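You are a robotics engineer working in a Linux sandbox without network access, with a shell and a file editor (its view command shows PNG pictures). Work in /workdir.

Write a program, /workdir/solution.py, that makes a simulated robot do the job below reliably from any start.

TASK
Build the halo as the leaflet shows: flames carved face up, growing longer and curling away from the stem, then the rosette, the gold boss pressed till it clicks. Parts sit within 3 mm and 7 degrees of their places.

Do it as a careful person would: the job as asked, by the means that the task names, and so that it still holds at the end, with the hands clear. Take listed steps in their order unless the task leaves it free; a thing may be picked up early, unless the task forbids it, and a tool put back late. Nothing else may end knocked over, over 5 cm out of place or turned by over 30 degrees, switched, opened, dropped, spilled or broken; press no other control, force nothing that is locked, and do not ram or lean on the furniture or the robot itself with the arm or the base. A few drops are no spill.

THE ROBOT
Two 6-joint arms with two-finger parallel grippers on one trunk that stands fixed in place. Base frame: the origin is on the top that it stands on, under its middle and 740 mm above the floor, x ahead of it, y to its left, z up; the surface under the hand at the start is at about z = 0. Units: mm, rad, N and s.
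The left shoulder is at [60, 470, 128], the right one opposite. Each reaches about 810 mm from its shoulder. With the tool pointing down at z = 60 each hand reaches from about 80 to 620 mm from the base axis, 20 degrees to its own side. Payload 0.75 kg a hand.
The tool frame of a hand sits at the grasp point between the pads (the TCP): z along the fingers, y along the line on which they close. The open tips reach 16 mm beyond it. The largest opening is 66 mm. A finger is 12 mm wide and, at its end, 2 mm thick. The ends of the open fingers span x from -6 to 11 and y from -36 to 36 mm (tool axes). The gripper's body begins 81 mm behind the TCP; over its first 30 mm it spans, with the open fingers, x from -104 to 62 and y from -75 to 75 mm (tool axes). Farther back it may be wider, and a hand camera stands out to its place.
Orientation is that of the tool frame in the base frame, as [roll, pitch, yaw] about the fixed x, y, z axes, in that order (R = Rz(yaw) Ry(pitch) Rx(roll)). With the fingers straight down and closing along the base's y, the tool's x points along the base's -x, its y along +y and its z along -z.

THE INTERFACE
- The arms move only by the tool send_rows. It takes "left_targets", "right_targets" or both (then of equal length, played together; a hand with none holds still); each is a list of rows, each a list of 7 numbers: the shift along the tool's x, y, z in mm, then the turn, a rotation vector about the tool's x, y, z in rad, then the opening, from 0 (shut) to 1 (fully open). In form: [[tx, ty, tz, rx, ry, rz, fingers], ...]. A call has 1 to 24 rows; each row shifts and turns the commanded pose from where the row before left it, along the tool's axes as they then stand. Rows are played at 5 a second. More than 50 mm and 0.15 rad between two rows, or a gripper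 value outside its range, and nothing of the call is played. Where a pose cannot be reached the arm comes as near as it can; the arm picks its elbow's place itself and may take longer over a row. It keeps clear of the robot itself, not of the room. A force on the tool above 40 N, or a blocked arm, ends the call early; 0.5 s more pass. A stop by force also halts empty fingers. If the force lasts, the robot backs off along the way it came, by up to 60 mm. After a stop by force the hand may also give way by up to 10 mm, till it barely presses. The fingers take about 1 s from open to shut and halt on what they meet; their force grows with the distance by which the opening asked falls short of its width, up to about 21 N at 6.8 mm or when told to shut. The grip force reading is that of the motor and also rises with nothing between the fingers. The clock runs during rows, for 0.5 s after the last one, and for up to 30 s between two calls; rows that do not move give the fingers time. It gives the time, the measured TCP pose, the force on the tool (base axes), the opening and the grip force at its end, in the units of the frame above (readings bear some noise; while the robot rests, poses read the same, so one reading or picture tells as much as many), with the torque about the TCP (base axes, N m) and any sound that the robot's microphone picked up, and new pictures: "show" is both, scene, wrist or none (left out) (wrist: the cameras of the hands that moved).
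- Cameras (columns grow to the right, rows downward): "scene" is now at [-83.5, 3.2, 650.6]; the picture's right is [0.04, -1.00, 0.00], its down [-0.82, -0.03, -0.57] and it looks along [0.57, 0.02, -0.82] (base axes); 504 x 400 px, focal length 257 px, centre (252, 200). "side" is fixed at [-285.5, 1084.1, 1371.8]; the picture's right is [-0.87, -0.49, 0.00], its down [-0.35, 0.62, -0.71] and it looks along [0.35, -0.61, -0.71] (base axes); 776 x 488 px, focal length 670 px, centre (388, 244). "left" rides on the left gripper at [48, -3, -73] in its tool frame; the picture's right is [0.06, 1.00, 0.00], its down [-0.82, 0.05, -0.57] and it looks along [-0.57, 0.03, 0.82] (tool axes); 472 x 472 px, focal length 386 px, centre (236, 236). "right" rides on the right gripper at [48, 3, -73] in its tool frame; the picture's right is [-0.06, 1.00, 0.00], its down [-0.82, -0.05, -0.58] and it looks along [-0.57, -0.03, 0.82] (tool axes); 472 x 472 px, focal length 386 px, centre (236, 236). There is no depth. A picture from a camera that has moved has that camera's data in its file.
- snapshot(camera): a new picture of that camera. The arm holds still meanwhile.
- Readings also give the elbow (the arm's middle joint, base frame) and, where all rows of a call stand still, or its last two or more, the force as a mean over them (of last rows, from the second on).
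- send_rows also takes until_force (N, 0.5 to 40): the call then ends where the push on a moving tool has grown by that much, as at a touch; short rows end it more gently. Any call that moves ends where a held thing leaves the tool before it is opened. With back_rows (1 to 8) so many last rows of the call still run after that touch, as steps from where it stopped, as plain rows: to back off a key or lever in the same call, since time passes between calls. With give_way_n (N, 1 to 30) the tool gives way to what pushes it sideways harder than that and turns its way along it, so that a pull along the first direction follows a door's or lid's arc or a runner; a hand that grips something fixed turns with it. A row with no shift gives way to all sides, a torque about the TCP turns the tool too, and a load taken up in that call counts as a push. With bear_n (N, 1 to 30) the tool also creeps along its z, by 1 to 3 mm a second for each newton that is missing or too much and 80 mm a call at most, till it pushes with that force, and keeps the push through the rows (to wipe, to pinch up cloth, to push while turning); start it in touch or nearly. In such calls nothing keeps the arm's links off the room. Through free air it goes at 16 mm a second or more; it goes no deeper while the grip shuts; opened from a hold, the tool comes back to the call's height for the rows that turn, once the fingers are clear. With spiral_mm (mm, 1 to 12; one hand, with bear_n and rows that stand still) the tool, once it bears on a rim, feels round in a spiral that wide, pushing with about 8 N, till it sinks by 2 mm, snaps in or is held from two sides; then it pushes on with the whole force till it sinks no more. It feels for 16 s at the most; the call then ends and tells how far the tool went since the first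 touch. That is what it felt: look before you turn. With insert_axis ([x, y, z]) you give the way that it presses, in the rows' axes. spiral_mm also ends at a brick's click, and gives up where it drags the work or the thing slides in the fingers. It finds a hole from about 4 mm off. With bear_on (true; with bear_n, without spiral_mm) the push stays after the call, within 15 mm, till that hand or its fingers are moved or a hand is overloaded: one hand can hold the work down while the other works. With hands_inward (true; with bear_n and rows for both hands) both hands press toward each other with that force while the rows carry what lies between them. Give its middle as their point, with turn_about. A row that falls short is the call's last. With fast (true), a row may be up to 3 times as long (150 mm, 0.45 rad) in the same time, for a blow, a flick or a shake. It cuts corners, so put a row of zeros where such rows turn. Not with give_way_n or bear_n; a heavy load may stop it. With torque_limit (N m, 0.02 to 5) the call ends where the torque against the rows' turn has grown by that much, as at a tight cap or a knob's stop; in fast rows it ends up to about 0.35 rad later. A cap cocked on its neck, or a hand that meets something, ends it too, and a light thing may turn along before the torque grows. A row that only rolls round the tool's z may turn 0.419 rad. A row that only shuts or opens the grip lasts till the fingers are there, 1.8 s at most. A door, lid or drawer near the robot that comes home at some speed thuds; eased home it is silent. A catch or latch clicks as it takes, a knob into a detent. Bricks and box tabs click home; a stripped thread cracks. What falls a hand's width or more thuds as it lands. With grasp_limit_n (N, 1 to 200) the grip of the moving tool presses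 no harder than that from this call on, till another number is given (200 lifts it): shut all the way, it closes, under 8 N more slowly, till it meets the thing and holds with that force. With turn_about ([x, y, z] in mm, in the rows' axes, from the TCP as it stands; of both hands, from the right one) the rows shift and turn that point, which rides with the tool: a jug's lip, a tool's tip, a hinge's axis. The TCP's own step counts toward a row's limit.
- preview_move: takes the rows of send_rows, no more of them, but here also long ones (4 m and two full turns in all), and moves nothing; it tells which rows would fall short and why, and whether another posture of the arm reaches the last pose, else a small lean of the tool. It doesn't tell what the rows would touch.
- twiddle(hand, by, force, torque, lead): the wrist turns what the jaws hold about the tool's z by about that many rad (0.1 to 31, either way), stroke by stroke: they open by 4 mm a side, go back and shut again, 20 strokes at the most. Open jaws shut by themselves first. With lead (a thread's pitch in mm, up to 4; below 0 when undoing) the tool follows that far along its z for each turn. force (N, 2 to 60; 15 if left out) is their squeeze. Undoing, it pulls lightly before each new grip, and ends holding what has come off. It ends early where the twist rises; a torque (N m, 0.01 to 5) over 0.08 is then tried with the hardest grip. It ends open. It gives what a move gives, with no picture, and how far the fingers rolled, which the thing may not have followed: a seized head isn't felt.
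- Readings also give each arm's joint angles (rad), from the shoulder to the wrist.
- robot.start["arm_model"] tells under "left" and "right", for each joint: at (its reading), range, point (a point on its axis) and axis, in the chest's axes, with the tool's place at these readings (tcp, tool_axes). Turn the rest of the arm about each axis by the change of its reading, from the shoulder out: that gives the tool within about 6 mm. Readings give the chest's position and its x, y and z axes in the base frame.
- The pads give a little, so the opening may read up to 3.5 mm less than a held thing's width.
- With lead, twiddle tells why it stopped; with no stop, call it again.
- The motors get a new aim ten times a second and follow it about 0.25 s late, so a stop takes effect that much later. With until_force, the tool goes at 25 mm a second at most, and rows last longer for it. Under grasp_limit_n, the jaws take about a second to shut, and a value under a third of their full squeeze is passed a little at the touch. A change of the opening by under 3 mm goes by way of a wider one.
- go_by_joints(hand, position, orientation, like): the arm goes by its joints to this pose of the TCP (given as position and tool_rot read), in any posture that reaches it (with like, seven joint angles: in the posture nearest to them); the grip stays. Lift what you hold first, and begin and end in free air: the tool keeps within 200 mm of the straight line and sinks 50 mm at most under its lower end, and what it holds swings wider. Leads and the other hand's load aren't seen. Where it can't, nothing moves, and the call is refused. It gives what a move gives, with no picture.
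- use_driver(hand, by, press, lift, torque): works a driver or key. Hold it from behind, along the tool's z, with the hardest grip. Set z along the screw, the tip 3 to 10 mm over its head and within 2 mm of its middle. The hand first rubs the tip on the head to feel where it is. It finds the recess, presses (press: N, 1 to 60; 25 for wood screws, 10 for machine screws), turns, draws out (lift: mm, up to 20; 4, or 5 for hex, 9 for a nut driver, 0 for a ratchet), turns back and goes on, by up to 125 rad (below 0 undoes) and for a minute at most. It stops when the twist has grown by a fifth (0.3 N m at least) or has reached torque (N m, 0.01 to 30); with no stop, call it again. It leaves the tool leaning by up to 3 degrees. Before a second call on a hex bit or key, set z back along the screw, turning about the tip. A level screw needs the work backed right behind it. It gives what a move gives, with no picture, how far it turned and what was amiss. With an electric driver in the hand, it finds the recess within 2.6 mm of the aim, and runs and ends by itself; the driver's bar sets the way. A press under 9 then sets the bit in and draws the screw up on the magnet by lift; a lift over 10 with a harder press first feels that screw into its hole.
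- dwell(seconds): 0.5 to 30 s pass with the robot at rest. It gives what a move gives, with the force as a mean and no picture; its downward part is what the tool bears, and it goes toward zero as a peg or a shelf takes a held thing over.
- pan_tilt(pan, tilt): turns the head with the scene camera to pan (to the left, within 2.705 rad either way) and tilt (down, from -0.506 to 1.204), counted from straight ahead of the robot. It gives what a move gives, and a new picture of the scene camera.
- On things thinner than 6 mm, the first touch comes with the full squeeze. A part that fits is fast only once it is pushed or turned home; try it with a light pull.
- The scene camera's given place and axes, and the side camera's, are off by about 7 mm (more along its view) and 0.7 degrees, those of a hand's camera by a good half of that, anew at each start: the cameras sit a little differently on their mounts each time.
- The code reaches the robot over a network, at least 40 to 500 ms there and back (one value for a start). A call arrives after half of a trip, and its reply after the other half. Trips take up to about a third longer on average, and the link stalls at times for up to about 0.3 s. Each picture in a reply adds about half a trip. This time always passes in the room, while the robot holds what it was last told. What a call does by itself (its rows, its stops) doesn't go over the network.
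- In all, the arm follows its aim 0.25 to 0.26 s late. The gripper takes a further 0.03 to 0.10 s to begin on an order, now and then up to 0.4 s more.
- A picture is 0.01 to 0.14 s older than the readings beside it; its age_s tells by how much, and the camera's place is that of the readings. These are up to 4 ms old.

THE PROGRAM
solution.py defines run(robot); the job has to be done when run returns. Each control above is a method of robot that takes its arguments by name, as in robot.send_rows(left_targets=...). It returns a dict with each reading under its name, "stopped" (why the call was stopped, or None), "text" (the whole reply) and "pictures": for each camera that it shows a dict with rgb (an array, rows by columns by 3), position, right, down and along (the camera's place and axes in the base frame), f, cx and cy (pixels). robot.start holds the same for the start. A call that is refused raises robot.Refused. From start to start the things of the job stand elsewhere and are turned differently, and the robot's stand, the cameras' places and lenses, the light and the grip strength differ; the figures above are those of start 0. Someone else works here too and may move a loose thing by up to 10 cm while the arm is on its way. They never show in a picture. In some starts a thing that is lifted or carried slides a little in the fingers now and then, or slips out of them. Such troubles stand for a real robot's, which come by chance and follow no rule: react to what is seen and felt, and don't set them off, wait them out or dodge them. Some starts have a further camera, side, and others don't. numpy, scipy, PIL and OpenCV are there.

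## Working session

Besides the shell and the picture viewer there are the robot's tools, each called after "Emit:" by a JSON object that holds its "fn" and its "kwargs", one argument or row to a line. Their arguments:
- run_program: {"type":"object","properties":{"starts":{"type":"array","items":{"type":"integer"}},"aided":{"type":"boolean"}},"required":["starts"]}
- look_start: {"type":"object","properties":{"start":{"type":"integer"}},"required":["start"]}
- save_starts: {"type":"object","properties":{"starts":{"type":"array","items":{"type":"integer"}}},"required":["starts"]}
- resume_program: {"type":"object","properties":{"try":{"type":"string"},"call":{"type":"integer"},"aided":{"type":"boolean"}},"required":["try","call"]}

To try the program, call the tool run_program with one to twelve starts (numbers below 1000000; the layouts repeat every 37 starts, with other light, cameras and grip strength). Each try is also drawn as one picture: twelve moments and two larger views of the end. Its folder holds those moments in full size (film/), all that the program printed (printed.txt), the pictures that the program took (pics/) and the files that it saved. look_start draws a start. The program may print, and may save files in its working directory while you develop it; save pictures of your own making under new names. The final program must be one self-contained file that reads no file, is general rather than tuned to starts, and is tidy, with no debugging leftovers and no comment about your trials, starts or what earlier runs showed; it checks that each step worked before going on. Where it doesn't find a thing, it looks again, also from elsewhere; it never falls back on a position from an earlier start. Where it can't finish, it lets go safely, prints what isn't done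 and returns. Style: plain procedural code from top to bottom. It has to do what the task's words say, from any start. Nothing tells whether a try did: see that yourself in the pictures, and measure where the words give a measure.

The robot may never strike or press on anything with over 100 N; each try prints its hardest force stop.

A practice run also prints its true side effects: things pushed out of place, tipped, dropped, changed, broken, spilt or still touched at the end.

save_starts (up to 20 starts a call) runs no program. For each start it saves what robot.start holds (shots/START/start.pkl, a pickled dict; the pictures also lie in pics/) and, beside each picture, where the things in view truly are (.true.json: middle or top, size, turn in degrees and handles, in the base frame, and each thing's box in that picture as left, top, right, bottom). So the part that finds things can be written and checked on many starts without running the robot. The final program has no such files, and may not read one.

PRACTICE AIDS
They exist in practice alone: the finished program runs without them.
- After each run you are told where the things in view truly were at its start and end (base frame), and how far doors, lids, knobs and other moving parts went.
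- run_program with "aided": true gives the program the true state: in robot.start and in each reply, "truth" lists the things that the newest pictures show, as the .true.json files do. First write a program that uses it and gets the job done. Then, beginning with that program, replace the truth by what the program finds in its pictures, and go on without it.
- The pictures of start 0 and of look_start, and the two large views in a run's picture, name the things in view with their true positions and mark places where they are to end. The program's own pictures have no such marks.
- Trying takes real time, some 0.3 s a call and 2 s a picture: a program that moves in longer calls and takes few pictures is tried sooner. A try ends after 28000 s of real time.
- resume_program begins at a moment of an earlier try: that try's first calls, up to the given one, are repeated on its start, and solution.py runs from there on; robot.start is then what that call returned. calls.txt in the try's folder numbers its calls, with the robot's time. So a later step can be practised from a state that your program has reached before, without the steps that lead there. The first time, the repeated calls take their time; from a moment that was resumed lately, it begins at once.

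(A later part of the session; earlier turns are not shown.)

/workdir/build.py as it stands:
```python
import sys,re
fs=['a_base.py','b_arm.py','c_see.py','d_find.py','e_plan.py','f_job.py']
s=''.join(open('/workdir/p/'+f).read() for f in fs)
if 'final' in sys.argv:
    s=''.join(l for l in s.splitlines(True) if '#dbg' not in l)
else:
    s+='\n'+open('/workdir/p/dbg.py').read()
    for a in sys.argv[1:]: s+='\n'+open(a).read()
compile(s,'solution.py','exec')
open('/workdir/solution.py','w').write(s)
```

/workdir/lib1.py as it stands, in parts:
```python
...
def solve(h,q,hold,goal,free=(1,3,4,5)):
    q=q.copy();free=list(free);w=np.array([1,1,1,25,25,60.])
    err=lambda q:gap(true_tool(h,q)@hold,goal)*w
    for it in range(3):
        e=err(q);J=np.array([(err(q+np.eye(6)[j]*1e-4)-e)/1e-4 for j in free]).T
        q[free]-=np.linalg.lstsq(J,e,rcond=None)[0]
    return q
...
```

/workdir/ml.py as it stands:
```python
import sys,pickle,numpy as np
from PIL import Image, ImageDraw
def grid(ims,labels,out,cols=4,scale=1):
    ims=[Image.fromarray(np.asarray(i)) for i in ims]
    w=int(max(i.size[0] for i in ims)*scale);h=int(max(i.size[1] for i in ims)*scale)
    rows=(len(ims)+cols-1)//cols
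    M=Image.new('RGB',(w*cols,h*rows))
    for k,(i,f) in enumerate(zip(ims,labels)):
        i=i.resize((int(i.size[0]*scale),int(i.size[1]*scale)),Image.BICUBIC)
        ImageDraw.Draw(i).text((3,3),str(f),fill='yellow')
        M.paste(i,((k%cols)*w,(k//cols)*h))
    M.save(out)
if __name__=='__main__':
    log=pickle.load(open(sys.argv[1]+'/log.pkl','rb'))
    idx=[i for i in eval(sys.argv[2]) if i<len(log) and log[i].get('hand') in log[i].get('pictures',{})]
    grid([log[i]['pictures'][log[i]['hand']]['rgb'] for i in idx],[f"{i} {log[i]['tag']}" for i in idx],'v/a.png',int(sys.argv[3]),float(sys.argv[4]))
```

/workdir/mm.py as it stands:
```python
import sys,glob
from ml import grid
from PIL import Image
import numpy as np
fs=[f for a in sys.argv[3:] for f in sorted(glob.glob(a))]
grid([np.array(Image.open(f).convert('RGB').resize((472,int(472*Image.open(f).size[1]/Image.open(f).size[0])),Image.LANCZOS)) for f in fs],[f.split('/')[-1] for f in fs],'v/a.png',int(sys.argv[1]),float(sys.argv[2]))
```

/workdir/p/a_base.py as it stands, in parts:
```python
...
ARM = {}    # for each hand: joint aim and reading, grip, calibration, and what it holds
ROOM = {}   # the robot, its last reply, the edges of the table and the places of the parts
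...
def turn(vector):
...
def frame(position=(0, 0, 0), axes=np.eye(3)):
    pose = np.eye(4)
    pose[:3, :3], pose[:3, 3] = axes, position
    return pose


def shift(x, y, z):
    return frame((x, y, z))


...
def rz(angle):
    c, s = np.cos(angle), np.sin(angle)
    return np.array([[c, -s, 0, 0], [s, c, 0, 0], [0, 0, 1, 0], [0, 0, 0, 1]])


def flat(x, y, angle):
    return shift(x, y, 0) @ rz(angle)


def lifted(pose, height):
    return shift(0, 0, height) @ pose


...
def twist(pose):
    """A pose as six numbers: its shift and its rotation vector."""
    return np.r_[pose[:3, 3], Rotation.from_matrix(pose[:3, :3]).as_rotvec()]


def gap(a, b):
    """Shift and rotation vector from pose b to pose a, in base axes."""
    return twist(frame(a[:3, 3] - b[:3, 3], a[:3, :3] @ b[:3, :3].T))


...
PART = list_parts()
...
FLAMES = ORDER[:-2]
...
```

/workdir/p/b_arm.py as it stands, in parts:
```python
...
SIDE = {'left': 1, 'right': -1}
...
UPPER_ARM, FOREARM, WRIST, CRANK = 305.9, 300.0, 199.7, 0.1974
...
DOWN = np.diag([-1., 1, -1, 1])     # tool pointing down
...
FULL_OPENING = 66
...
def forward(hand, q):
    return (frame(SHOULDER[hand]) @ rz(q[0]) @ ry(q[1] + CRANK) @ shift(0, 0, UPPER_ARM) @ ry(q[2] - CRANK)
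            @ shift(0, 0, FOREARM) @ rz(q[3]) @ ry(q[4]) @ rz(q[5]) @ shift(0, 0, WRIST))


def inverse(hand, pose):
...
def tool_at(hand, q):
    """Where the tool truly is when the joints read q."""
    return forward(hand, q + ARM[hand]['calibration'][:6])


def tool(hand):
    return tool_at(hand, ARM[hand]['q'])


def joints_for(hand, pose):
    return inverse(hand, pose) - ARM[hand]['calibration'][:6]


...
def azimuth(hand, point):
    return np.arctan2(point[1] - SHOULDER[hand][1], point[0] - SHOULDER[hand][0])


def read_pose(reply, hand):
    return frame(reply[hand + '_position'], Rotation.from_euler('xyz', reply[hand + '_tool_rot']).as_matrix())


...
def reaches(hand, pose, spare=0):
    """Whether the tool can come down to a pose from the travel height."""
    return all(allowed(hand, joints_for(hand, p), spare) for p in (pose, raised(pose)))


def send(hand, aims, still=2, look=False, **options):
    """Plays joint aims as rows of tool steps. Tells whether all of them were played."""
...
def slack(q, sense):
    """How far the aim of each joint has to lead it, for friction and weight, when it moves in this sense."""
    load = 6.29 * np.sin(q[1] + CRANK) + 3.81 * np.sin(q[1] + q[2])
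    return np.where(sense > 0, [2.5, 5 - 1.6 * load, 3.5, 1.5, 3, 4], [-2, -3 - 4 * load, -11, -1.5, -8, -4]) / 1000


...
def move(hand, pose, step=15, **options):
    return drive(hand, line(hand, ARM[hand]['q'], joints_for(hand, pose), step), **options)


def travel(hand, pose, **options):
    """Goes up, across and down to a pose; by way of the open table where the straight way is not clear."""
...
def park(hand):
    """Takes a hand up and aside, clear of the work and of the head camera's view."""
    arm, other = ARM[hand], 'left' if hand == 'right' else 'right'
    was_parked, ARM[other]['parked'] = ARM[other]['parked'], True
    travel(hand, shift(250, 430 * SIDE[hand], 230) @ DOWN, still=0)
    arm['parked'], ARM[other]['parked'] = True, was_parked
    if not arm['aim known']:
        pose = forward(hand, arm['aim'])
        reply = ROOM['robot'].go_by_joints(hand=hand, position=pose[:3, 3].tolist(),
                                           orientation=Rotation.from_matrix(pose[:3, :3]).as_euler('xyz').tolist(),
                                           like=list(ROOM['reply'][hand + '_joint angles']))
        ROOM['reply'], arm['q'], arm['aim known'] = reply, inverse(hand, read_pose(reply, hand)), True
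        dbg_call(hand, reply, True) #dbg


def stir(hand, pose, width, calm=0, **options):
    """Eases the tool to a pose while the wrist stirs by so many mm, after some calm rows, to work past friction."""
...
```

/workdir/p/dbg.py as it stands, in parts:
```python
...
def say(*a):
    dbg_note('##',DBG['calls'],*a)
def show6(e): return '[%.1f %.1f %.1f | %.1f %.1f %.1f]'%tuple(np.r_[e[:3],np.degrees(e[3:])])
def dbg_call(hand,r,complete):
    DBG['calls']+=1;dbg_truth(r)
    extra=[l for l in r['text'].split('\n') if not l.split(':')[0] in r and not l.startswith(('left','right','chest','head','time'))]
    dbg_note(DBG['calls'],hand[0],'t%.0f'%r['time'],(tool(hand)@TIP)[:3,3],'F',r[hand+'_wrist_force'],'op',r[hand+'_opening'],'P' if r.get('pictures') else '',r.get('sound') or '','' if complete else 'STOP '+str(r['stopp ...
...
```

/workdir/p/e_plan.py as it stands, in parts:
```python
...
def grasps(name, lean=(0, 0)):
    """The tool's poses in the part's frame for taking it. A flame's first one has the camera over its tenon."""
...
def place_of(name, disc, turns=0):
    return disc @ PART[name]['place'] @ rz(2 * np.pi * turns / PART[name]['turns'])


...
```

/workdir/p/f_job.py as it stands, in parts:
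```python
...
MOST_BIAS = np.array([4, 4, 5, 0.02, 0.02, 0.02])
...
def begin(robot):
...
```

```bash
cd /workdir && awk '/## 279 insert/,/## 291/' runs/022_start5/log.txt | grep -v miss | cut -c1-175; awk '/## 98 insert/,/## 106/' runs/022_start5/log.txt | grep -v miss | cut -c1-175
```

```text
## 279 insert right short flame left
280 l t981 [236.9  76.3  58.3] F [-3.0, 6.8, -0.8] op 38.5 P   
   hold 141 0.96 [0.5 0.3 -0.6 | 1.0 -0.3 0.1] vs grasp [3.2 1.2 0.7 | 0.4 1.2 0.0]
   halo 170 0.95 [2.4 0.6 -0.1 | -0.0 -0.1 0.3] [195.5 9.5 -0.1 | 0.1 -0.0 163.8]
281 l t983 [234.4  70.4  22.9] F [1.2, -2.4, 4.1] op 38.5    
282 l t987 [235.   70.8  20.9] F [-1.8, 1.2, -0.9] op 38.5    
   off 0 [-1.8 1.7 18.9 | -0.2 0.1 -0.4] bias [1.2 0.2 0.3 | 0.0 0.0 0.1] grasp [3.2 1.2 0.7 | 0.4 1.2 0.0]
283 l t990 [236.3  71.3  20.6] F [0.5, -1.1, 1.5] op 38.5 P   
   hold 101 0.98 [0.1 -0.3 0.1 | 0.9 0.7 0.7] vs grasp [3.3 0.9 0.8 | 1.4 1.9 0.7]
   halo 102 0.96 [-0.2 0.1 -0.3 | 0.1 0.0 0.0] [195.7 9.4 -0.3 | -0.0 0.1 163.9]
   off 1 [-0.1 -0.1 18.9 | 0.6 0.9 0.5] bias [1.1 0.3 0.6 | 0.2 -0.3 -0.0] grasp [3.3 0.9 0.8 | 1.4 1.9 0.7]
284 l t996 [237.5  69.4  16.9] F [-0.3, 0.0, 4.1] op 38.5 P   
   hold 81 0.98 [-0.0 -0.0 0.0 | 0.5 0.3 0.1] vs grasp [3.3 0.9 0.8 | 1.8 2.2 0.8]
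   halo 82 0.98 [-0.0 0.0 -0.2 | 0.0 0.0 0.1] [195.7 9.4 -0.2 | -0.0 0.0 163.9]
   off 2 [-1.0 -1.7 15.2 | -0.2 0.4 -0.5] bias [0.8 0.8 0.6 | 0.2 -0.3 -0.0] grasp [3.3 0.9 0.8 | 1.8 2.2 0.8]
285 l t1000 [236.8  68.8  15.5] F [4.3, -9.1, 4.5] op 38.3 P   
   hold 80 1.0 [0.8 0.2 -0.6 | -0.8 4.1 -2.2] vs grasp [4.1 1.2 0.2 | 1.0 6.3 -1.3]
   halo 73 0.95 [0.2 0.3 -0.1 | 0.0 -0.0 -0.0] [195.4 9.1 -0.1 | 0.0 -0.0 163.9]
   off 3 [-0.8 -1.0 13.4 | -1.6 4.1 -2.9] bias [0.7 1.2 0.6 | 0.2 -0.3 -0.0] grasp [4.1 1.2 0.2 | 1.0 6.3 -1.3]
286 l t1004 [236.4  71.6  15.6] F [-1.4, 3.7, 5.6] op 38.3 P   
   hold 83 0.99 [-1.6 0.2 2.0 | 1.2 2.4 -0.4] vs grasp [2.7 1.4 2.3 | 2.2 8.6 -1.8]
   halo 60 0.98 [-0.2 0.1 -0.0 | -0.0 -0.0 -0.1] [195.5 8.9 -0.0 | 0.0 -0.0 163.8]
   off 4 [-0.3 0.4 14.8 | 0.5 2.4 -0.8] bias [0.7 1.2 0.6 | 0.2 -0.3 -0.0] grasp [2.7 1.4 2.3 | 2.2 8.6 -1.8]
287 l t1008 [237.5  71.7  15. ] F [0.5, 1.1, 2.7] op 38.3 P   
   hold 86 0.98 [0.1 -0.2 -0.1 | 0.5 0.1 0.5] vs grasp [2.8 1.2 2.2 | 2.7 8.7 -1.3]
   halo 58 0.97 [0.4 -0.1 -0.1 | 0.0 -0.0 0.1] [195.2 9.1 -0.1 | 0.0 0.0 164.0]
   off 5 [0.6 -1.2 13.3 | -0.1 0.2 0.3] bias [0.4 1.1 0.6 | 0.2 -0.3 -0.0] grasp [2.8 1.2 2.2 | 2.7 8.7 -1.3]
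288 l t1012 [236.5  69.   13. ] F [-0.3, -1.0, 2.8] op 38.3 P   
   hold 76 0.97 [-1.7 -0.3 1.3 | -0.4 -0.1 -0.1] vs grasp [1.3 0.9 3.7 | 2.3 8.6 -1.4]
   halo 55 0.98 [1.0 3.1 0.1 | -0.0 -0.0 -0.8] [193.4 6.5 0.1 | 0.0 -0.0 163.1]
   off 6 [-0.9 -0.9 12.7 | -1.3 0.3 0.7] bias [0.4 1.1 0.6 | 0.2 -0.3 -0.0] grasp [1.3 0.9 3.7 | 2.3 8.6 -1.4]
289 l t1016 [235.7  69.8  10.6] F [-0.6, 0.8, 4.2] op 38.3 P   
   hold 74 0.94 [-1.6 0.0 1.5 | 0.3 0.8 -0.4] vs grasp [-0.1 0.9 5.5 | 2.5 9.4 -1.8]
   halo 55 1.0 [0.8 -0.7 -0.1 | 0.0 0.0 -0.0] [192.8 7.3 -0.1 | -0.0 0.0 163.1]
   off 7 [-2.5 -0.7 12.1 | -0.5 1.0 -0.3] bias [0.4 1.1 0.6 | 0.2 -0.3 -0.0] grasp [-0.1 0.9 5.5 | 2.5 9.4 -1.8]
290 l t1018 [233.7  71.8  24. ] F [0.5, -1.1, -8.9] op 38.3    
## 290 insert right short flame left
291 l t1021 [233.9  73.6  55.6] F [3.7, -9.7, -4.1] op 38.3 P   
   hold 115 0.79 [2.1 0.5 -1.5 | -1.6 -0.3 -0.7] vs grasp [1.7 1.4 3.6 | 0.9 9.1 -2.4]
   halo 24 0.12 [-8.3 -4.2 0.0 | 0.0 0.0 1.7] [201.9 9.0 0.0 | -0.0 0.0 164.8]
## 291 put right short flame left [277.5 190.3 0.0 | 0.0 0.0 -10.8]
## 98 insert crown flame right
99 r t381 [126.2  23.1  61.6] F [-0.8, -6.9, -0.3] op 38.6 P   
   hold 159 0.86 [0.3 -0.1 -0.5 | -0.5 0.3 -0.0] vs grasp [0.7 0.8 1.5 | -0.8 0.5 0.1]
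   halo 143 0.94 [-0.1 0.4 -1.1 | 0.2 0.1 0.0] [200.2 0.3 -1.1 | -0.2 0.3 162.3]
100 r t383 [126.   22.7  23.3] F [-0.5, 1.9, 3.4] op 38.6    
101 r t387 [125.5  24.   22.1] F [-0.7, 2.8, 1.0] op 38.6    
   off 0 [1.2 1.0 21.0 | -0.3 -0.1 -0.2] bias [0.8 0.3 -0.7 | -0.1 -0.0 0.1] grasp [0.7 0.8 1.5 | -0.8 0.5 0.1]
102 r t390 [126.4  26.4  22.7] F [0.8, 4.5, 1.7] op 38.6 P   
   hold 143 0.85 [-0.2 0.2 0.4 | 0.7 -0.3 0.2] vs grasp [0.5 1.0 1.9 | -0.1 0.2 0.3]
   halo 139 1.0 [-0.3 -0.3 -1.1 | 0.1 0.2 -0.1] [200.5 0.5 -1.1 | -0.2 0.2 162.3]
   off 1 [0.8 -3.0 21.7 | -0.1 -0.1 0.4] bias [0.6 -1.4 -1.8 | -0.1 -0.0 -0.0] grasp [0.5 1.0 1.9 | -0.1 0.2 0.3]
103 r t396 [128.1  24.5  15.1] F [1.1, 8.6, 4.5] op 38.6 P   
   hold 113 0.89 [0.7 0.2 -0.0 | 0.7 0.8 -0.2] vs grasp [1.1 1.2 1.8 | 0.6 1.0 0.1]
   halo 118 0.98 [0.1 0.0 -1.1 | 0.2 0.2 -0.0] [200.5 0.5 -1.1 | -0.2 0.3 162.3]
   off 2 [-0.5 -1.6 14.4 | 0.2 1.3 -0.3] bias [0.3 -1.8 -1.8 | -0.1 -0.0 -0.0] grasp [1.1 1.2 1.8 | 0.6 1.0 0.1]
104 r t400 [126.3  24.4  10.5] F [-1.0, -1.7, -0.5] op 38.6 P   
   hold 110 0.83 [-0.6 -0.4 4.6 | 0.7 13.1 1.3] vs grasp [0.6 0.8 6.4 | 1.3 14.1 1.5]
   halo 130 0.98 [-0.2 0.0 -1.2 | 0.1 0.2 0.0] [200.7 0.4 -1.2 | -0.2 0.3 162.3]
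   off 3 [0.8 -1.3 15.1 | 0.4 13.2 1.1] bias [0.5 -2.3 -1.8 | -0.1 -0.0 -0.0] grasp [0.6 0.8 6.4 | 1.3 14.1 1.5]
105 r t403 [124.9  24.1   8.6] F [2.9, 8.7, 1.6] op 38.6 P   
   hold 110 0.86 [0.2 -0.5 4.0 | -0.1 11.3 1.3] vs grasp [1.8 0.2 10.3 | 1.2 25.4 3.0]
   halo 80 0.78 [-0.0 -0.3 -1.0 | 0.1 0.2 -0.4] [200.7 0.7 -1.0 | -0.2 0.2 161.9]
   off 4 [1.9 -0.3 14.0 | -0.1 11.5 1.8] bias [1.0 -2.7 -1.8 | -0.1 -0.0 -0.0] grasp [1.8 0.2 10.3 | 1.2 25.4 3.0]
106 r t406 [126.5  23.7  25.9] F [-0.1, 4.4, -6.3] op 38.6    
## 106 insert crown flame right
```

```bash
cd /workdir && d=runs/022_start5; ls $d | head -5; ls $d/v2[89]* | tr '\n' ' '; python3 mm.py 3 0.7 $d/v280.jpg $d/v283.jpg $d/v285.jpg $d/v287.jpg $d/v289.jpg $d/v291.jpg
```

```text
calls.txt
film
film.png
log.txt
pics
runs/022_start5/v280.jpg runs/022_start5/v283.jpg runs/022_start5/v284.jpg runs/022_start5/v285.jpg runs/022_start5/v286.jpg runs/022_start5/v287.jpg runs/022_start5/v288.jpg runs/022_start5/v289.jpg runs/022_start5/v291.jpg runs/022_start5/v292.jpg runs/022_start5/v298.jpg 
```

View /workdir/v/a.png

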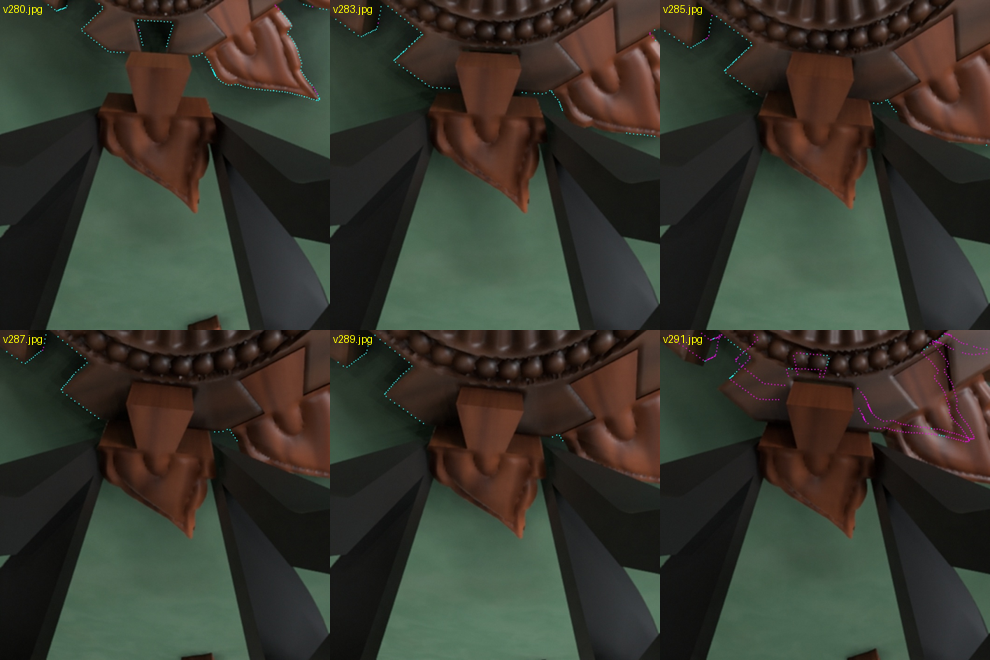

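```bash
cd /workdir && cp -r p p_old22 && cat > e7.py <<'E'
def ease(hand, pose, point, width, calm=0, **options):
    arm = ARM[hand]
    q, free = joints_for(hand, pose), [1, 3, 4, 5]
    stuck = abs(q - arm['q']) < [0.01, 0, 0.015, 0, 0, 0]
    q = np.where(stuck, arm['q'], q)
    for _ in range(2):
        here = tool_at(hand, q) @ point
        slope = np.array([gap(tool_at(hand, q + 1e-4 * np.eye(6)[j]) @ point, here) / 1e-4 for j in free]).T
        q[free] += np.linalg.solve(slope[[0, 1, 2, 5]], gap(pose @ point, here)[[0, 1, 2, 5]])
    moving = (abs(q - arm['q']) > 0.002) & (np.arange(6) < 3)
    end = q + np.where(moving, slack(q, q - arm['q']), (slack(q, np.ones(6)) + slack(q, -np.ones(6))) / 2) + arm['trim']
    start, aims, rows = arm['aim'], [], 15 + calm
    for row in range(1, rows + 1):
        size = width / WRIST * np.interp(row, (calm, calm + 3, rows - 4, rows), (0, 1, 1, 0))
        circling = np.array([0, 0, 0, np.sin(1.2 * row), np.sin(0.85 * row), np.sin(row + 1)])
        aims.append(start + (end - start) * min(1, row / 8) + size * circling)
    before=arm['q']
    r= send(hand, aims, still=0, **options)
    arm['miss']=arm['q']-q
    say('   dq',1000*(arm['q']-q),'want',1000*(q-before))
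    return r
def run(robot):
    begin(robot)
    for h in SIDE: park(h)
    rng=np.random.default_rng(1)
    for hand in SIDE:
      ARM[hand]['trim']=np.zeros(6)
      n=0
      while n<8:
        name=FLAMES[rng.integers(9)];site=flat(210,0,rng.uniform(0,6.28));g=grasps(name)[0];nose=frame(PART[name]['nose'])
        goal=lifted(place_of(name,site),35)
        if not reaches(hand,place_of(name,site)@g,3): continue
        n+=1;point=inv(g)@nose
        ARM[hand]['grip']=38
        for mode in ('new','old'):
            travel(hand,lifted(goal,60)@g,still=3)
            move(hand,lifted(goal,24)@g,8,still=0)
            E=[gap(tool(hand)@point,lifted(goal,24)@nose)];bias=np.zeros(6)
            for step,z in enumerate((19.5,19.5,13.3,10,6)):
                t=lifted(goal,z)
                if mode=='new':
                    ease(hand,t@g,point,1.6)
                    if step<2: ARM[hand]['trim'][3:]-=0.5*ARM[hand]['miss'][3:]
                else:
                    tn=t@nose
                    stir(hand,frame(tn[:3,3]+bias[:3],turn(bias[3:])@tn[:3,:3])@inv(point),1.6)
                e=gap(tool(hand)@point,t@nose);E.append(e)
                bias=(bias-e*([.5,.5,.5,.3,.3,.3] if step<2 else [.3,.3,0,0,0,0])).clip(-MOST_BIAS,MOST_BIAS)
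            az=rz(azimuth(hand,goal[:3,3]))[:3,:3]
            say('RES',mode,hand,' '.join('[%.1f %.1f %.1f|%.1f]'%(*(e[:3]@az),np.degrees(norm(e[3:]))) for e in E),1000*ARM[hand]['trim'][3:])
E
sed -i 's/travel(hand, shift(250, 430 \* SIDE\[hand\], 230)/travel(hand, shift(320, 450 * SIDE[hand], 230)/' p/b_arm.py && python3 build.py e7.py
```

```text
(no output)
```

Emit:
{"fn": "run_program", "kwargs": {
  "starts": [24],
  "aided": true
}}

```text
start 24: the program ran to its end; ended at 788 s after 236 calls; force stops 0; side effects: none; picture: runs/023_start24/film.png
truly, at the start (base frame, mm): halo disc middle [230.0, -18.0, 19.0], turned -52.0 degrees; crown flame middle [264.0, -248.0, 8.0], turned -145.0 degrees; left long flame middle [179.0, 311.0, 8.0], turned -88.0 degrees; right long flame middle [434.0, -301.0, 8.0], turned -78.0 degrees; left medium flame middle [370.0, 272.0, 8.0], turned -138.0 degrees; right medium flame middle [183.0, 173.0, 8.0], turned -24.0 degrees; left short flame middle [338.0, -360.0, 8.0], turned 126.0 degrees; right short flame middle [278.0, 296.0, 8.0], turned -149.0 degrees; left tiny flame middle [401.0, 91.0, 8.0], turned 60.0 degrees; right tiny flame middle [453.0, -149.0, 8.0], turned 11.0 degrees; lotus rosette middle [432.0, -51.0, 7.0], turned 134.0 degrees; gold boss middle [302.0, 144.0, 9.0], turned -9.0 degrees; lantern roof middle [365.0, 545.0, 32.0], turned -90.0 degrees; bud finial middle [240.0, 450.0, 21.0], turned -90.0 degrees; battery candle middle [240.0, 650.0, 31.0], turned -90.0 degrees; lantern leaflet middle [618.0, 790.0, 133.0], turned -90.0 degrees
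truly, at the end (base frame, mm): halo disc middle [230.0, -18.0, 19.0], turned -52.0 degrees; crown flame middle [264.0, -248.0, 8.0], turned -145.0 degrees; left long flame middle [179.0, 311.0, 8.0], turned -88.0 degrees; right long flame middle [434.0, -301.0, 8.0], turned -78.0 degrees; left medium flame middle [370.0, 272.0, 8.0], turned -138.0 degrees; right medium flame middle [183.0, 173.0, 8.0], turned -24.0 degrees; left short flame middle [338.0, -360.0, 8.0], turned 126.0 degrees; right short flame middle [278.0, 296.0, 8.0], turned -149.0 degrees; left tiny flame middle [401.0, 91.0, 8.0], turned 60.0 degrees; right tiny flame middle [453.0, -149.0, 8.0], turned 11.0 degrees; lotus rosette middle [432.0, -51.0, 7.0], turned 134.0 degrees; gold boss middle [302.0, 144.0, 9.0], turned -9.0 degrees; bud finial middle [240.0, 450.0, 21.0], turned -90.0 degrees; lantern roof middle [365.0, 545.0, 32.0], turned -90.0 degrees; battery candle middle [240.0, 650.0, 31.0], turned -90.0 degrees
```

```bash
cd /workdir && grep "RES" runs/023_start24/log.txt | cut -d' ' -f4- | sort -s -k1,1; grep " dq " runs/023_start24/log.txt | grep "^##" | head -30
```

```text
new left [0.3 -0.0 1.8|0.1] [-1.8 0.3 2.3|0.2] [0.1 0.2 -2.0|0.2] [-0.2 -0.1 -4.2|0.4] [-1.3 0.1 -0.1|0.3] [-0.7 0.8 -2.6|0.6] [-0.4  1.2 -0.9]
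new left [0.6 0.5 0.6|0.1] [-2.0 0.5 -2.1|0.4] [-0.1 -0.4 0.3|0.5] [-1.4 1.3 -2.2|0.3] [-0.9 0.0 -1.9|0.3] [-1.5 -0.0 -2.6|0.5] [-1.1  3.1  1.9]
new left [0.8 -0.4 1.3|0.6] [-1.0 0.3 -4.0|0.5] [-3.0 0.4 0.2|0.3] [-2.3 -0.0 -3.3|0.2] [-0.8 -0.4 -3.1|0.3] [-2.4 0.3 -2.0|0.4] [-2.4  8.8 -0.1]
new left [-0.0 1.5 0.4|0.5] [-2.5 0.8 -2.0|0.3] [-1.9 0.4 -0.3|0.4] [-2.4 0.5 -1.8|0.2] [-2.3 -0.7 -1.7|0.6] [-2.4 -1.5 -1.3|0.7] [-5.1 10.3 -1.8]
new left [0.5 -0.9 -1.2|0.2] [-2.5 -0.4 -4.0|1.2] [-0.6 -0.7 -0.4|0.5] [-1.9 -0.2 -1.2|0.5] [-1.4 -0.8 -2.0|0.6] [-0.8 -0.4 -1.4|0.7] [-2.9  7.2 -1.2]
new left [-0.6 -0.7 -1.4|0.3] [-2.8 -1.2 -2.8|0.6] [-1.4 -0.8 -2.3|0.8] [-4.9 -1.1 -3.6|1.7] [-2.2 -0.8 -1.7|1.4] [-3.5 -0.1 -3.2|1.8] [-2.6 12.   0.6]
new left [0.9 -1.2 -1.1|0.5] [-2.5 -0.0 -2.4|0.8] [-1.1 -0.7 -0.9|0.5] [-2.2 -1.1 -2.3|0.9] [-0.7 -1.0 -1.6|0.9] [-2.0 -0.3 -2.4|1.4] [-3.8 10.   0.4]
new left [0.6 -0.9 -1.2|0.3] [-1.0 -1.4 -1.5|0.4] [-0.9 -0.6 -0.7|0.4] [-1.0 -1.4 -1.8|0.7] [-0.8 -0.6 -2.1|0.9] [-0.2 -0.3 -1.8|1.0] [-1.8 11.1 -1. ]
new right [-0.1 -0.9 -1.9|0.3] [-1.2 0.6 0.7|0.4] [-0.5 -0.3 -3.1|0.3] [-2.2 -0.2 -5.2|0.6] [-1.3 -0.2 2.3|0.1] [-2.0 -0.8 -1.6|0.4] [-0.5  6.7 -0.3]
new right [1.7 1.0 -3.1|0.3] [-1.5 0.1 -1.8|0.5] [0.2 0.2 0.2|0.6] [-2.1 -0.4 -2.2|1.0] [-0.4 0.4 2.3|0.7] [-3.3 1.0 -0.8|1.0] [ 0.3  8.1 -0.3]
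new right [1.5 1.9 -1.4|0.4] [-1.3 0.7 -0.9|0.8] [0.8 0.6 2.6|1.0] [-0.5 0.8 1.3|1.4] [1.3 2.3 -2.0|0.1] [0.8 0.3 -1.6|0.7] [ 1.1  0.7 -1.4]
new right [1.5 2.5 -0.4|0.5] [-0.0 1.8 -1.8|0.8] [0.9 2.1 -0.1|1.5] [1.1 3.3 -2.0|0.7] [-0.6 1.8 -0.8|0.9] [0.3 3.6 -1.5|0.4] [ 2.4  3.8 -7.2]
new right [2.0 2.8 0.5|0.4] [-0.5 2.4 -2.4|1.2] [0.1 3.0 0.6|0.5] [-0.1 1.7 -0.3|1.1] [0.4 2.8 -1.8|0.3] [0.5 2.5 -2.1|0.8] [ 0.6  4.5 -7.8]
new right [3.8 1.8 -0.2|0.3] [-0.2 1.0 -2.7|1.1] [0.3 1.9 -1.3|1.3] [0.4 3.7 -4.7|0.8] [0.4 2.7 -3.8|1.0] [3.3 3.1 2.3|0.3] [ 4.7  4.8 -6.3]
new right [1.5 4.1 0.4|0.4] [1.4 5.3 -2.6|0.6] [-0.7 3.1 -0.9|1.6] [0.2 3.4 0.2|0.3] [-0.1 3.6 -3.3|1.4] [-0.9 3.3 -1.9|0.5] [ 3.1  5.2 -7.8]
new right [3.1 2.3 -0.8|0.5] [-0.1 1.5 -1.6|1.3] [1.2 3.5 0.5|0.5] [0.4 2.7 -4.0|1.3] [1.0 2.2 -3.7|0.4] [2.6 1.6 2.5|0.6] [ 5.   6.3 -7. ]
old left [0.6 0.2 0.0|0.2] [-0.5 0.8 -2.2|0.3] [1.0 0.8 -1.6|0.2] [1.3 0.5 2.3|0.3] [-2.9 0.9 -5.2|0.8] [1.3 0.3 0.9|0.4] [-0.4  1.2 -0.9]
old left [0.6 0.9 -0.7|0.3] [-0.6 0.9 -0.4|0.2] [0.0 0.8 -0.0|0.1] [0.5 1.3 2.2|0.4] [1.0 0.8 3.5|0.6] [1.7 0.3 3.6|0.8] [-1.1  3.1  1.9]
old left [-0.2 0.3 -2.1|0.3] [-0.5 0.5 -0.7|0.4] [-0.4 0.4 -0.0|0.1] [-0.6 0.5 2.9|0.3] [0.6 0.7 3.0|0.6] [-0.5 0.8 2.8|0.4] [-2.4  8.8 -0.1]
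old left [-0.3 0.5 -0.7|0.3] [0.4 -0.2 1.0|0.4] [0.9 0.5 0.2|0.6] [0.3 0.3 2.7|0.4] [1.2 0.6 2.9|0.5] [0.9 0.8 1.9|0.5] [-5.1 10.3 -1.8]
old left [0.3 -1.5 -0.7|0.2] [0.5 -0.6 1.4|0.4] [0.7 -0.5 -0.4|0.5] [0.8 -0.7 3.4|0.6] [-0.0 0.3 3.4|0.4] [0.0 1.0 3.2|0.7] [-2.9  7.2 -1.2]
old left [0.1 -1.6 -1.7|0.2] [0.4 -0.3 -3.2|0.5] [0.8 -1.1 0.2|0.4] [-0.0 0.1 -0.9|0.3] [0.4 0.6 2.0|0.4] [0.1 0.6 1.4|0.4] [-2.6 12.   0.6]
old left [0.8 -1.0 -4.4|0.6] [0.7 -0.9 -0.1|0.4] [0.6 -0.1 0.0|0.2] [1.6 0.2 3.6|0.6] [1.5 0.6 1.9|0.8] [1.2 0.2 3.4|0.9] [-3.8 10.   0.4]
old left [0.0 -0.5 -1.6|0.6] [0.3 -0.8 1.8|0.6] [0.6 -0.6 0.9|0.6] [1.4 -0.2 1.6|0.6] [0.3 0.5 2.2|0.5] [0.5 0.6 2.1|0.6] [-1.8 11.1 -1. ]
old right [1.5 0.1 -1.0|0.1] [-0.2 0.7 -0.5|0.0] [1.2 0.3 2.0|0.3] [-0.1 1.2 -1.6|0.4] [0.4 0.7 0.9|0.2] [0.8 0.8 -2.7|0.4] [-0.5  6.7 -0.3]
old right [0.6 1.5 -1.2|0.3] [1.6 2.1 1.2|0.6] [0.6 1.8 -0.6|0.3] [-0.0 1.7 0.2|0.2] [0.4 1.2 2.2|0.3] [1.5 0.3 1.5|0.5] [ 0.3  8.1 -0.3]
old right [2.3 2.0 -1.8|0.1] [1.6 2.1 0.4|0.2] [0.9 1.8 -4.1|0.2] [0.3 1.5 -4.1|0.2] [0.3 1.2 -1.9|0.2] [0.2 1.2 -0.9|0.2] [ 1.1  0.7 -1.4]
old right [1.6 3.4 -1.0|0.6] [3.2 3.1 3.2|0.8] [2.5 2.8 3.0|0.7] [1.3 0.9 1.7|0.5] [1.2 1.0 1.3|0.7] [2.2 -0.2 2.4|1.0] [ 2.4  3.8 -7.2]
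old right [2.1 3.5 -0.9|0.7] [3.6 2.6 1.3|0.7] [1.1 2.1 0.4|0.3] [2.5 2.3 2.8|0.9] [1.7 0.7 3.8|0.9] [1.8 0.2 3.9|0.8] [ 0.6  4.5 -7.8]
old right [2.6 2.9 -1.9|0.5] [3.5 2.3 0.7|0.7] [2.1 2.1 -0.6|0.4] [1.5 1.5 2.9|0.5] [1.4 1.4 3.2|0.6] [1.0 0.6 3.5|0.5] [ 4.7  4.8 -6.3]
old right [2.3 3.3 -0.2|0.6] [3.1 4.3 2.3|0.6] [2.6 3.2 1.0|0.6] [1.0 0.1 2.5|0.6] [2.0 0.6 3.0|0.8] [2.2 -0.3 3.7|0.9] [ 3.1  5.2 -7.8]
old right [3.7 2.6 -1.6|0.6] [4.1 2.3 1.4|0.7] [1.6 2.8 -0.8|0.1] [1.7 1.4 0.9|0.4] [0.2 -0.5 0.4|0.4] [1.3 0.1 3.6|0.5] [ 5.   6.3 -7. ]
## 8    dq [ 0.4 -9.2 10.1  0.6  1.5  0. ] want [  0.   -2.8  26.3   0.2 -23.1  -1.7]
## 9    dq [ 0.1  2.1  2.9  0.2 -3.9  1.8] want [ 0.   3.7  0.  -1.5 -9.6  0.3]
## 10    dq [-0.1  5.9  2.8 -0.1 -4.4 -0.4] want [ 0.   7.4  0.  -0.6 -2.3 -1.7]
## 11    dq [-0.2 -3.4  7.1  0.9 -0.   1.4] want [  0.   -9.9  15.6   0.4 -12.9   0.3]
## 12    dq [ 0.2  6.7 -3.6  2.9  4.3  1.8] want [ 0.   6.7  0.  -0.3 -8.6 -1.7]
## 22    dq [ 0.1 -0.3  7.9  2.3 -0.1 -0.8] want [  0.   -0.3  17.8  -2.2 -17.7   2. ]
## 23    dq [-0.2 -3.1  4.8 -1.  -3.6 -4.8] want [ 0.  -4.1  0.  -2.6 -7.6  1. ]
## 24    dq [ 0.3 -2.5 11.8  5.1 -6.8  0.9] want [ 0.  12.   0.   1.3 -5.1  4.6]
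## 25    dq [-0.2  3.   1.2  0.9  1.5 -1. ] want [ 0.   2.   0.  -5.9 -7.  -0.5]
## 26    dq [-0.4  1.9  5.4  1.1 -0.6  0.7] want [ 0.   3.8  0.  -0.4 -5.6  0.8]
## 36    dq [ 0.6 -0.3 13.9 -0.4 -9.6  4.5] want [ 0.  10.6  0.   2.2  0.2 -6. ]
## 37    dq [-0.6 -9.8 18.1  3.  -1.9 -0.7] want [ 0.  -7.4  0.  -1.1 -2.4 -3.9]
## 38    dq [ 0.1 -3.6 18.3 -0.7 -7.9  0.1] want [  0.   11.1   0.   -1.5 -17.9   0. ]
## 39    dq [ 0.1 -0.5 11.2 -2.3 -8.2  4.2] want [  0.    8.7 -16.6   0.4   4.2   0. ]
## 40    dq [ 0.5 -3.6 13.7  0.1 -2.8 -1.5] want [ 0.   1.6  0.   2.1 -4.5 -4.1]
## 51    dq [ 0.5 -2.1 10.5  3.  -1.8  0.4] want [ 0.   9.9  0.  -7.2 -3.4  5. ]
## 52    dq [-0.  -4.2  8.1  2.4 -1.2  3. ] want [  0.   -4.    0.   -4.2 -10.    0.4]
## 53    dq [ 0.1 -0.8  7.8  2.7  0.9 -1.9] want [  0.   11.7   0.   -2.3 -12.3  -3. ]
## 54    dq [ 0.5 -1.1  8.2 -4.2  0.2 -1.7] want [  0.    2.9   0.   -3.  -12.1   2.2]
## 55    dq [-0.8 -2.3  8.9 -4.6  0.1 -3.9] want [  0.    4.3   0.    2.9 -12.6   2.7]
## 65    dq [ 0.7  6.5  2.6 -3.3  6.   2.3] want [0.  6.  0.  3.9 0.1 0.4]
## 66    dq [-0.7 -0.5  2.6 -1.1  0.3 -3.4] want [ 0.  -7.9  0.   1.6 -8.6 -1.4]
## 67    dq [ 0.  -1.5  7.1 -0.6  0.8 -0.8] want [  0.   -0.8  20.3   2.8 -26.5   2.4]
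## 68    dq [-1.2  4.   0.  -0.6  5.2 -1.9] want [  0.    3.7   0.    0.5 -10.    0.8]
## 69    dq [-0.4  2.4  0.6 -0.7  1.9 -1.2] want [ 0.   3.4  0.   3.6 -8.1  0.3]
## 79    dq [-1.7 -6.4 22.  -1.2 -6.8 -1.3] want [ 0.   5.5  0.   3.7 -4.6 -3.4]
## 80    dq [-1.7 -0.8  9.6  0.8 -2.8 -2.2] want [  0.    6.6 -22.3   5.7   7.   -0.3]
## 81    dq [-2.5 -2.6 18.6  1.   4.6 -2.9] want [ 0.   6.8  0.   3.5 -8.8  0.4]
## 82    dq [-1.2 -0.2  6.7 -0.6  3.2 -0.6] want [  0.   -1.4   0.    5.5 -21.8   0.1]
## 83    dq [-0.8 -2.7 16.9  1.7 -0.7 -2.3] want [  0.    3.9   0.    3.8 -11.5  -0.9]
```

```bash
cd /workdir && head -c 1500 runs/023_start24/calls.txt; echo; grep -B1 "miss" runs/023_start24/log.txt | grep -v "^--" | paste - - | awk '{print}' | sed 's/F \[.*miss//' | cut -c1-175 | awk 'NR%2==0' | head -40
```

```text
1 1.9 s send_rows
2 2.8 s go_by_joints
3 4.9 s send_rows
4 5.9 s go_by_joints
5 11.8 s send_rows
6 12.7 s send_rows
7 14.7 s send_rows
8 18.4 s send_rows
9 22.1 s send_rows
10 25.7 s send_rows
11 29.4 s send_rows
12 33.1 s send_rows
13 35.6 s send_rows
14 37.7 s send_rows
15 41.3 s send_rows
16 45.0 s send_rows
17 48.7 s send_rows
18 52.3 s send_rows
19 56.1 s send_rows
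20 60.7 s send_rows
21 62.6 s send_rows
22 66.2 s send_rows
23 69.9 s send_rows
24 73.5 s send_rows
25 77.2 s send_rows
26 80.9 s send_rows
27 83.3 s send_rows
28 85.2 s send_rows
29 88.9 s send_rows
30 92.5 s send_rows
31 96.2 s send_rows
32 99.8 s send_rows
33 103.5 s send_rows
34 108.2 s send_rows
35 110.0 s send_rows
36 113.7 s send_rows
37 117.3 s send_rows
38 121.0 s send_rows
39 124.7 s send_rows
40 128.3 s send_rows
41 130.8 s send_rows
42 132.7 s send_rows
43 136.3 s send_rows
44 140.0 s send_rows
45 143.6 s send_rows
46 147.3 s send_rows
47 150.9 s send_rows
48 156.4 s send_rows
49 157.3 s send_rows
50 159.2 s send_rows
51 162.8 s send_rows
52 166.5 s send_rows
53 170.1 s send_rows
54 173.8 s send_rows
55 177.4 s send_rows
56 179.9 s send_rows
57 181.8 s send_rows
58 185.4 s send_rows
59 189.1 s send_rows
60 192.7 s send_rows
61 196.4 s send_rows
62 200.0 s send_rows
63 203.1 s send_rows
64 204.9 s send_rows
65 208.6 s send_rows
66 212.2 s send_rows
67 215.9 s send_rows
68 219.5 s send_rows
69 223.2 s send_rows
70 225.7 s send_rows
71 227.6 s send_rows
72 231.2 s send_rows
73 234.9 s send_rows
74 238
3 r t5 [ 317.8 -448.5  215.7]  [1.3 1.5 1.7 | -0.1 -0.6 -0.1] dq [ 7.2 -2.5 -3.5 -2.4 -3.9  8.9] lead [ -5.1 -12.5   7.    3.1  -4.1  -5.4] run [   1 -185  424    1 -253    1]
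7 l t15 [211.2 -78.2  63.3]  [0.0 -0.3 1.8 | -0.0 -0.1 -0.1] dq [-0.7  2.1 -9.9  1.5  7.4  1.1] lead [ -0.2 -42.2  13.4  -2.1 -15.4   1.6] run [   0  -40  205   -3 -169    1]
14 l t38 [211.5 -78.5  61.5]  [0.3 -0.6 0.0 | 0.1 0.0 -0.1] dq [  0.3   8.3 -15.8  -0.    9.6   1.9] lead [ -0.5 -48.1  19.3  -0.3 -17.6  -5. ] run [   0  -48  217   -1 -172  
21 l t63 [284.2 -26.   62.1]  [0.7 -0.3 0.6 | 0.0 -0.0 0.1] dq [ 0.8  2.7 -7.   0.3  4.6 -1. ] lead [  0.8 -12.5  10.5  -1.2 -12.6   3.7] run [   0    4  102    0 -118    1]
28 l t85 [284.6 -25.8  60.8]  [1.1 -0.1 -0.7 | 0.0 -0.1 0.3] dq [ 1.3  2.7 -2.7  1.1 -0.3 -4.6] lead [ -0.2 -12.6   6.2  -4.3  -7.7   0.6] run [   0    7   98    0 -115   -1]
35 l t110 [190.  -76.2  62.9]  [-0.3 -0.9 1.4 | -0.4 -0.1 -0.3] dq [-0.8 -6.   6.5 -0.  -8.5  5.1] lead [ -0.3 -34.7  -3.   -0.7   0.5  -1.6] run [   0   -8  128    0 -119    
42 l t133 [190.6 -75.1  59.4]  [0.3 0.2 -2.1 | -0.2 -0.2 0.2] dq [ -0.2  -5.1  16.6   2.3 -14.9  -3.3] lead [ -0.1 -35.4 -13.1  -3.6   6.9   0.7] run [   0   -5  120    0 -119
50 l t159 [288.2  13.2  62. ]  [1.3 0.7 0.5 | -0.3 -0.3 0.2] dq [  1.8  -7.1  10.7   2.7 -11.4  -2.1] lead [-0.2 -2.5 -7.2 -3.3  3.4 -1.9] run [  0  25  65  -3 -90   0]
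57 l t182 [287.2  12.9  60.9]  [0.3 0.5 -0.6 | 0.1 -0.2 -0.1] dq [-0.9 -0.4  2.7  4.4 -2.1 -0.2] lead [-0.8 -9.1  0.8 -2.9 -5.9 -3.3] run [   0   25   72    0 -103   -1]
64 l t205 [283.  -26.3  60.3]  [-0.6 -0.8 -1.2 | 0.1 -0.1 0.0] dq [-2.6  2.6 -0.7  2.6 -2.1 -3.7] lead [  3.8 -12.6   4.2  -3.6  -5.9   6.9] run [   1   11   90   -1 -105    3
71 l t228 [282.3 -26.3  60.9]  [-1.3 -0.8 -0.6 | -0.1 -0.1 0.0] dq [-3.2 -2.1  5.8  1.1 -6.9 -4.2] lead [ 4.4 -7.6 -2.3 -2.2 -1.1  1.3] run [   2    3  106   -1 -115   -1]
78 l t252 [210.6 -77.5  60.1]  [-0.9 0.4 -1.4 | 0.0 -0.2 -0.2] dq [ -2.7  -6.3  16.7   3.5 -11.3   0.8] lead [  4.8 -33.8 -13.2  -4.9   3.3   2.3] run [   1  -30  175   -1 -14
85 l t275 [210.  -78.4  59.8]  [-1.6 -0.5 -1.7 | 0.1 -0.1 -0.2] dq [-3.6  2.5  0.8  2.  -1.8 -0.1] lead [  5.3 -42.6   2.7  -2.2  -6.2   2.6] run [   3  -33  177   -1 -149    
92 l t300 [133.2 -19.3  60.4]  [-1.1 -0.9 -1.1 | -0.4 -0.1 -0.4] dq [ -2.7  -1.3   6.    0.6 -11.3   4.1] lead [ 4.  -7.7 -2.5 -1.7  3.3 -1.5] run [  1  23  68  -1 -91   1]
99 l t322 [133.5 -19.2  57.1]  [-0.8 -0.8 -4.4 | -0.3 -0.2 -0.5] dq [ -3.    2.5  10.9   2.6 -18.8   4.2] lead [  4.6 -11.4  -7.4  -4.1  10.8  -0.2] run [   4   20   70   -6 -
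107 l t352 [240.1  70.7  60.2]  [-0.6 -0.9 -1.3 | -0.3 -0.1 0.0] dq [ -1.9  -0.    4.8  -0.5 -10.1  -1.9] lead [ 4.  -5.8 -1.3 -0.6  2.1 -2.1] run [   1   35   64    0 -107   
114 l t375 [240.3  71.4  59.8]  [-0.4 -0.3 -1.7 | -0.4 -0.4 -0.3] dq [ -2.5  -3.6  11.8   3.2 -17.2   1. ] lead [ 4.  -2.2 -8.3 -4.7  9.2  1.7] run [  4  41  53  -7 -97   4]
121 r t403 [232.7  75.1  98.8]  [1.2 0.2 1.3 | -0.2 -0.1 -0.2] dq [ -0.9  32.4 -68.5  -2.7  38.1   1.5] lead [  2.2 -42.6  57.5   0.3 -35.1  -5.3] run [ 1186  1310 -1582    -1
128 r t426 [231.2  75.4  84.6]  [-0.3 0.5 -12.9 | -1.0 0.3 0.1] dq [  0.7  31.3 -17.1   0.2   4.8  -1.1] lead [ -0.2 -41.5   6.1   0.1  -1.8  -1.9] run [   0   67 -318    2  2
135 r t449 [217.9  77.6  97. ]  [-1.1 0.3 -0.5 | 0.1 -0.2 -0.3] dq [  3.2 -10.6  22.4  -3.3 -14.4   8.1] lead [ -0.7   0.4 -33.4   1.8  17.4 -12.1] run [  22   41 -270   -1  2
142 r t471 [217.4  78.2  96.8]  [-1.6 0.8 -0.7 | -0.0 -0.3 -0.1] dq [ 4.8  0.5  1.5 -4.6 -2.7  6.4] lead [ -6.5 -10.7 -12.5   6.1   5.7  -9.3] run [  -5   49 -281   11  216   
149 r t494 [229.2  75.8  97.8]  [-2.3 1.0 0.3 | -0.1 -0.2 -0.1] dq [  5.7   6.  -12.9  -3.7   6.9   7.2] lead [ -7.  -16.3   1.9   4.8  -3.9  -3.2] run [ -24   72 -316    3  2
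156 r t517 [229.7  76.   97.8]  [-1.9 1.2 0.3 | -0.0 -0.1 -0.0] dq [  4.3  13.5 -27.7  -1.6  14.1   4.2] lead [ -6.1 -23.8  16.7   3.1 -11.1  -6.9] run [  -5   59 -301   12  2
164 r t544 [259.7 -55.7  96.6]  [-1.7 2.9 -0.9 | 0.2 -0.2 -0.1] dq [ 7.2  3.2 -1.9 -2.3 -6.4  9.4] lead [ -9.2 -33.3   5.4   3.6  -0.4  -5.4] run [-159 -547  847    0 -296 198
171 r t566 [258.8 -56.6  96.4]  [-2.6 2.0 -1.1 | -0.1 -0.0 0.2] dq [ 7.7  4.1 -2.7 -1.6 -0.1  4.7] lead [ -8.6 -35.5  -8.3   4.    3.1  -8.5] run [ -6 -64 -91   0 149  -4]
178 r t589 [252.3 -61.8  96.2]  [-2.5 2.0 -1.3 | -0.0 -0.1 -0.2] dq [ 8.2  3.  -0.1 -2.6 -3.3 11.9] lead [ -5.9 -33.8  -9.6   3.3   6.3  -7.9] run [  7 -76 -58   1 152  87]
185 r t612 [252.7 -61.1  95.4]  [-2.2 2.7 -2.1 | -0.2 -0.2 0.6] dq [ 8.9  8.7 -6.3 -4.4  0.3  0. ] lead [-10.9 -39.5  -4.7   5.9   2.7  -4. ] run [-11 -69 -87  12 148 -12]
193 r t641 [131.4   9.5  95.8]  [-1.0 2.2 -1.7 | 0.2 -0.1 0.1] dq [ 3.5  5.5 -3.3 -1.9 -5.9  2.3] lead [ -1.  -13.8  -7.    4.6   8.9  -6.3] run [  310    82  -281     0   231
200 r t664 [129.8   9.9  93.8]  [-2.7 2.5 -3.7 | 0.1 -0.0 0.2] dq [ 6.1  9.1 -2.3  0.1 -8.3  2.5] lead [ -7.9 -42.5  -8.7   4.6  11.3  -5.8] run [ -5 -55 -85   0 145  -1]
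208 r t693 [263.2 -48.9  96. ]  [-4.5 3.4 -1.5 | -0.0 -0.3 0.3] dq [14.1  3.3 -0.1 -5.  -5.5  9.4] lead [-16.1 -35.2 -10.7   6.3   8.2  -5.4] run [-327 -103  -26    1  116 347
215 r t716 [264.7 -50.4  94.6]  [-3.0 1.9 -2.9 | -0.3 0.0 0.3] dq [ 8.7  7.9 -2.6 -2.6  0.3  3.4] lead [ -9.5 -38.5  -8.4   3.1   2.7  -6.3] run [  -7  -56 -100    2  154   -2
223 r t745 [138.4  37.   95.4]  [-1.8 2.4 -2.1 | -0.1 -0.3 -0.1] dq [  6.7  10.2 -10.5  -6.2   0.8   9.5] lead [ -4.2 -18.3   0.8   6.3   1.5 -13.5] run [  315   142  -383    
230 r t768 [138.8  36.   94. ]  [-1.4 1.5 -3.5 | -0.1 -0.7 0.5] dq [  8.1   5.9   1.7 -12.   -8.4   0.6] lead [ -9.  -40.3 -12.7  13.5  11.4  -3.5] run [ -6 -45 -93  11 141  -
```

```bash
cd /workdir && cat > e8.py <<'E'
ROUND=[False]
def send(hand, aims, still=2, look=False, **options):
    arm = ARM[hand]
    pose=arm.get('cmd',forward(hand,arm['aim']));steps=[]
    for q in aims:
        s=twist(inv(pose)@forward(hand,q))
        if ROUND[0]: s=np.r_[s[:3].round(1),s[3:].round(3)]
        pose=pose@frame(s[:3],turn(s[3:]));steps.append(s.tolist())
    arm['cmd']=pose
    steps += [[0.] * 6] * still
    rows = [step + [min(arm['grip'] / FULL_OPENING, 1.)] for step in steps]
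    arm['aim'], complete = ([arm['aim'], *aims])[-1], True
    while rows and complete:
        reply = ROOM['robot'].send_rows(**{hand + '_targets': rows[:24]}, show='none', **options)
        rows, complete = rows[24:], not reply['stopped'] and 'out of reach' not in reply['text']
        ROOM['reply'], arm['q'] = reply, inverse(hand, read_pose(reply, hand))
        dbg_call(hand, reply, complete)
    return complete
def gauge(hand,P,tag):
    E=[]
    for d in ((30,0,20),(-30,0,20),(0,30,20),(0,-30,20)):
        move(hand,shift(*d)@P,still=0);move(hand,P,8,still=2);E.append(gap(tool(hand),P))
    say('RES',tag,show6(np.mean(E,0)),show6(np.std(E,0)))
def run(robot):
    begin(robot)
    for h in SIDE: park(h)
    hand='right';ARM[hand].pop('cmd');P=shift(230,0,110)@DOWN
    travel(hand,P);gauge(hand,P,'first')
    for tag in ('stir','stir','rounded','rounded','empty','far','far rounded'):
        ROUND[0]='rounded' in tag
        for k in range(25):
            if tag=='empty': send(hand,[],still=1)
            elif 'far' in tag: move(hand,shift(0,-150*(k%2),0)@P@rz(2.*(k%2)),40,still=0)
            else: stir(hand,lifted(P,-3*(k%2)),1.6)
        gauge(hand,P,tag)
    print(ROOM['reply']['text'])
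E
python3 build.py e8.py
```

```text
(no output)
```

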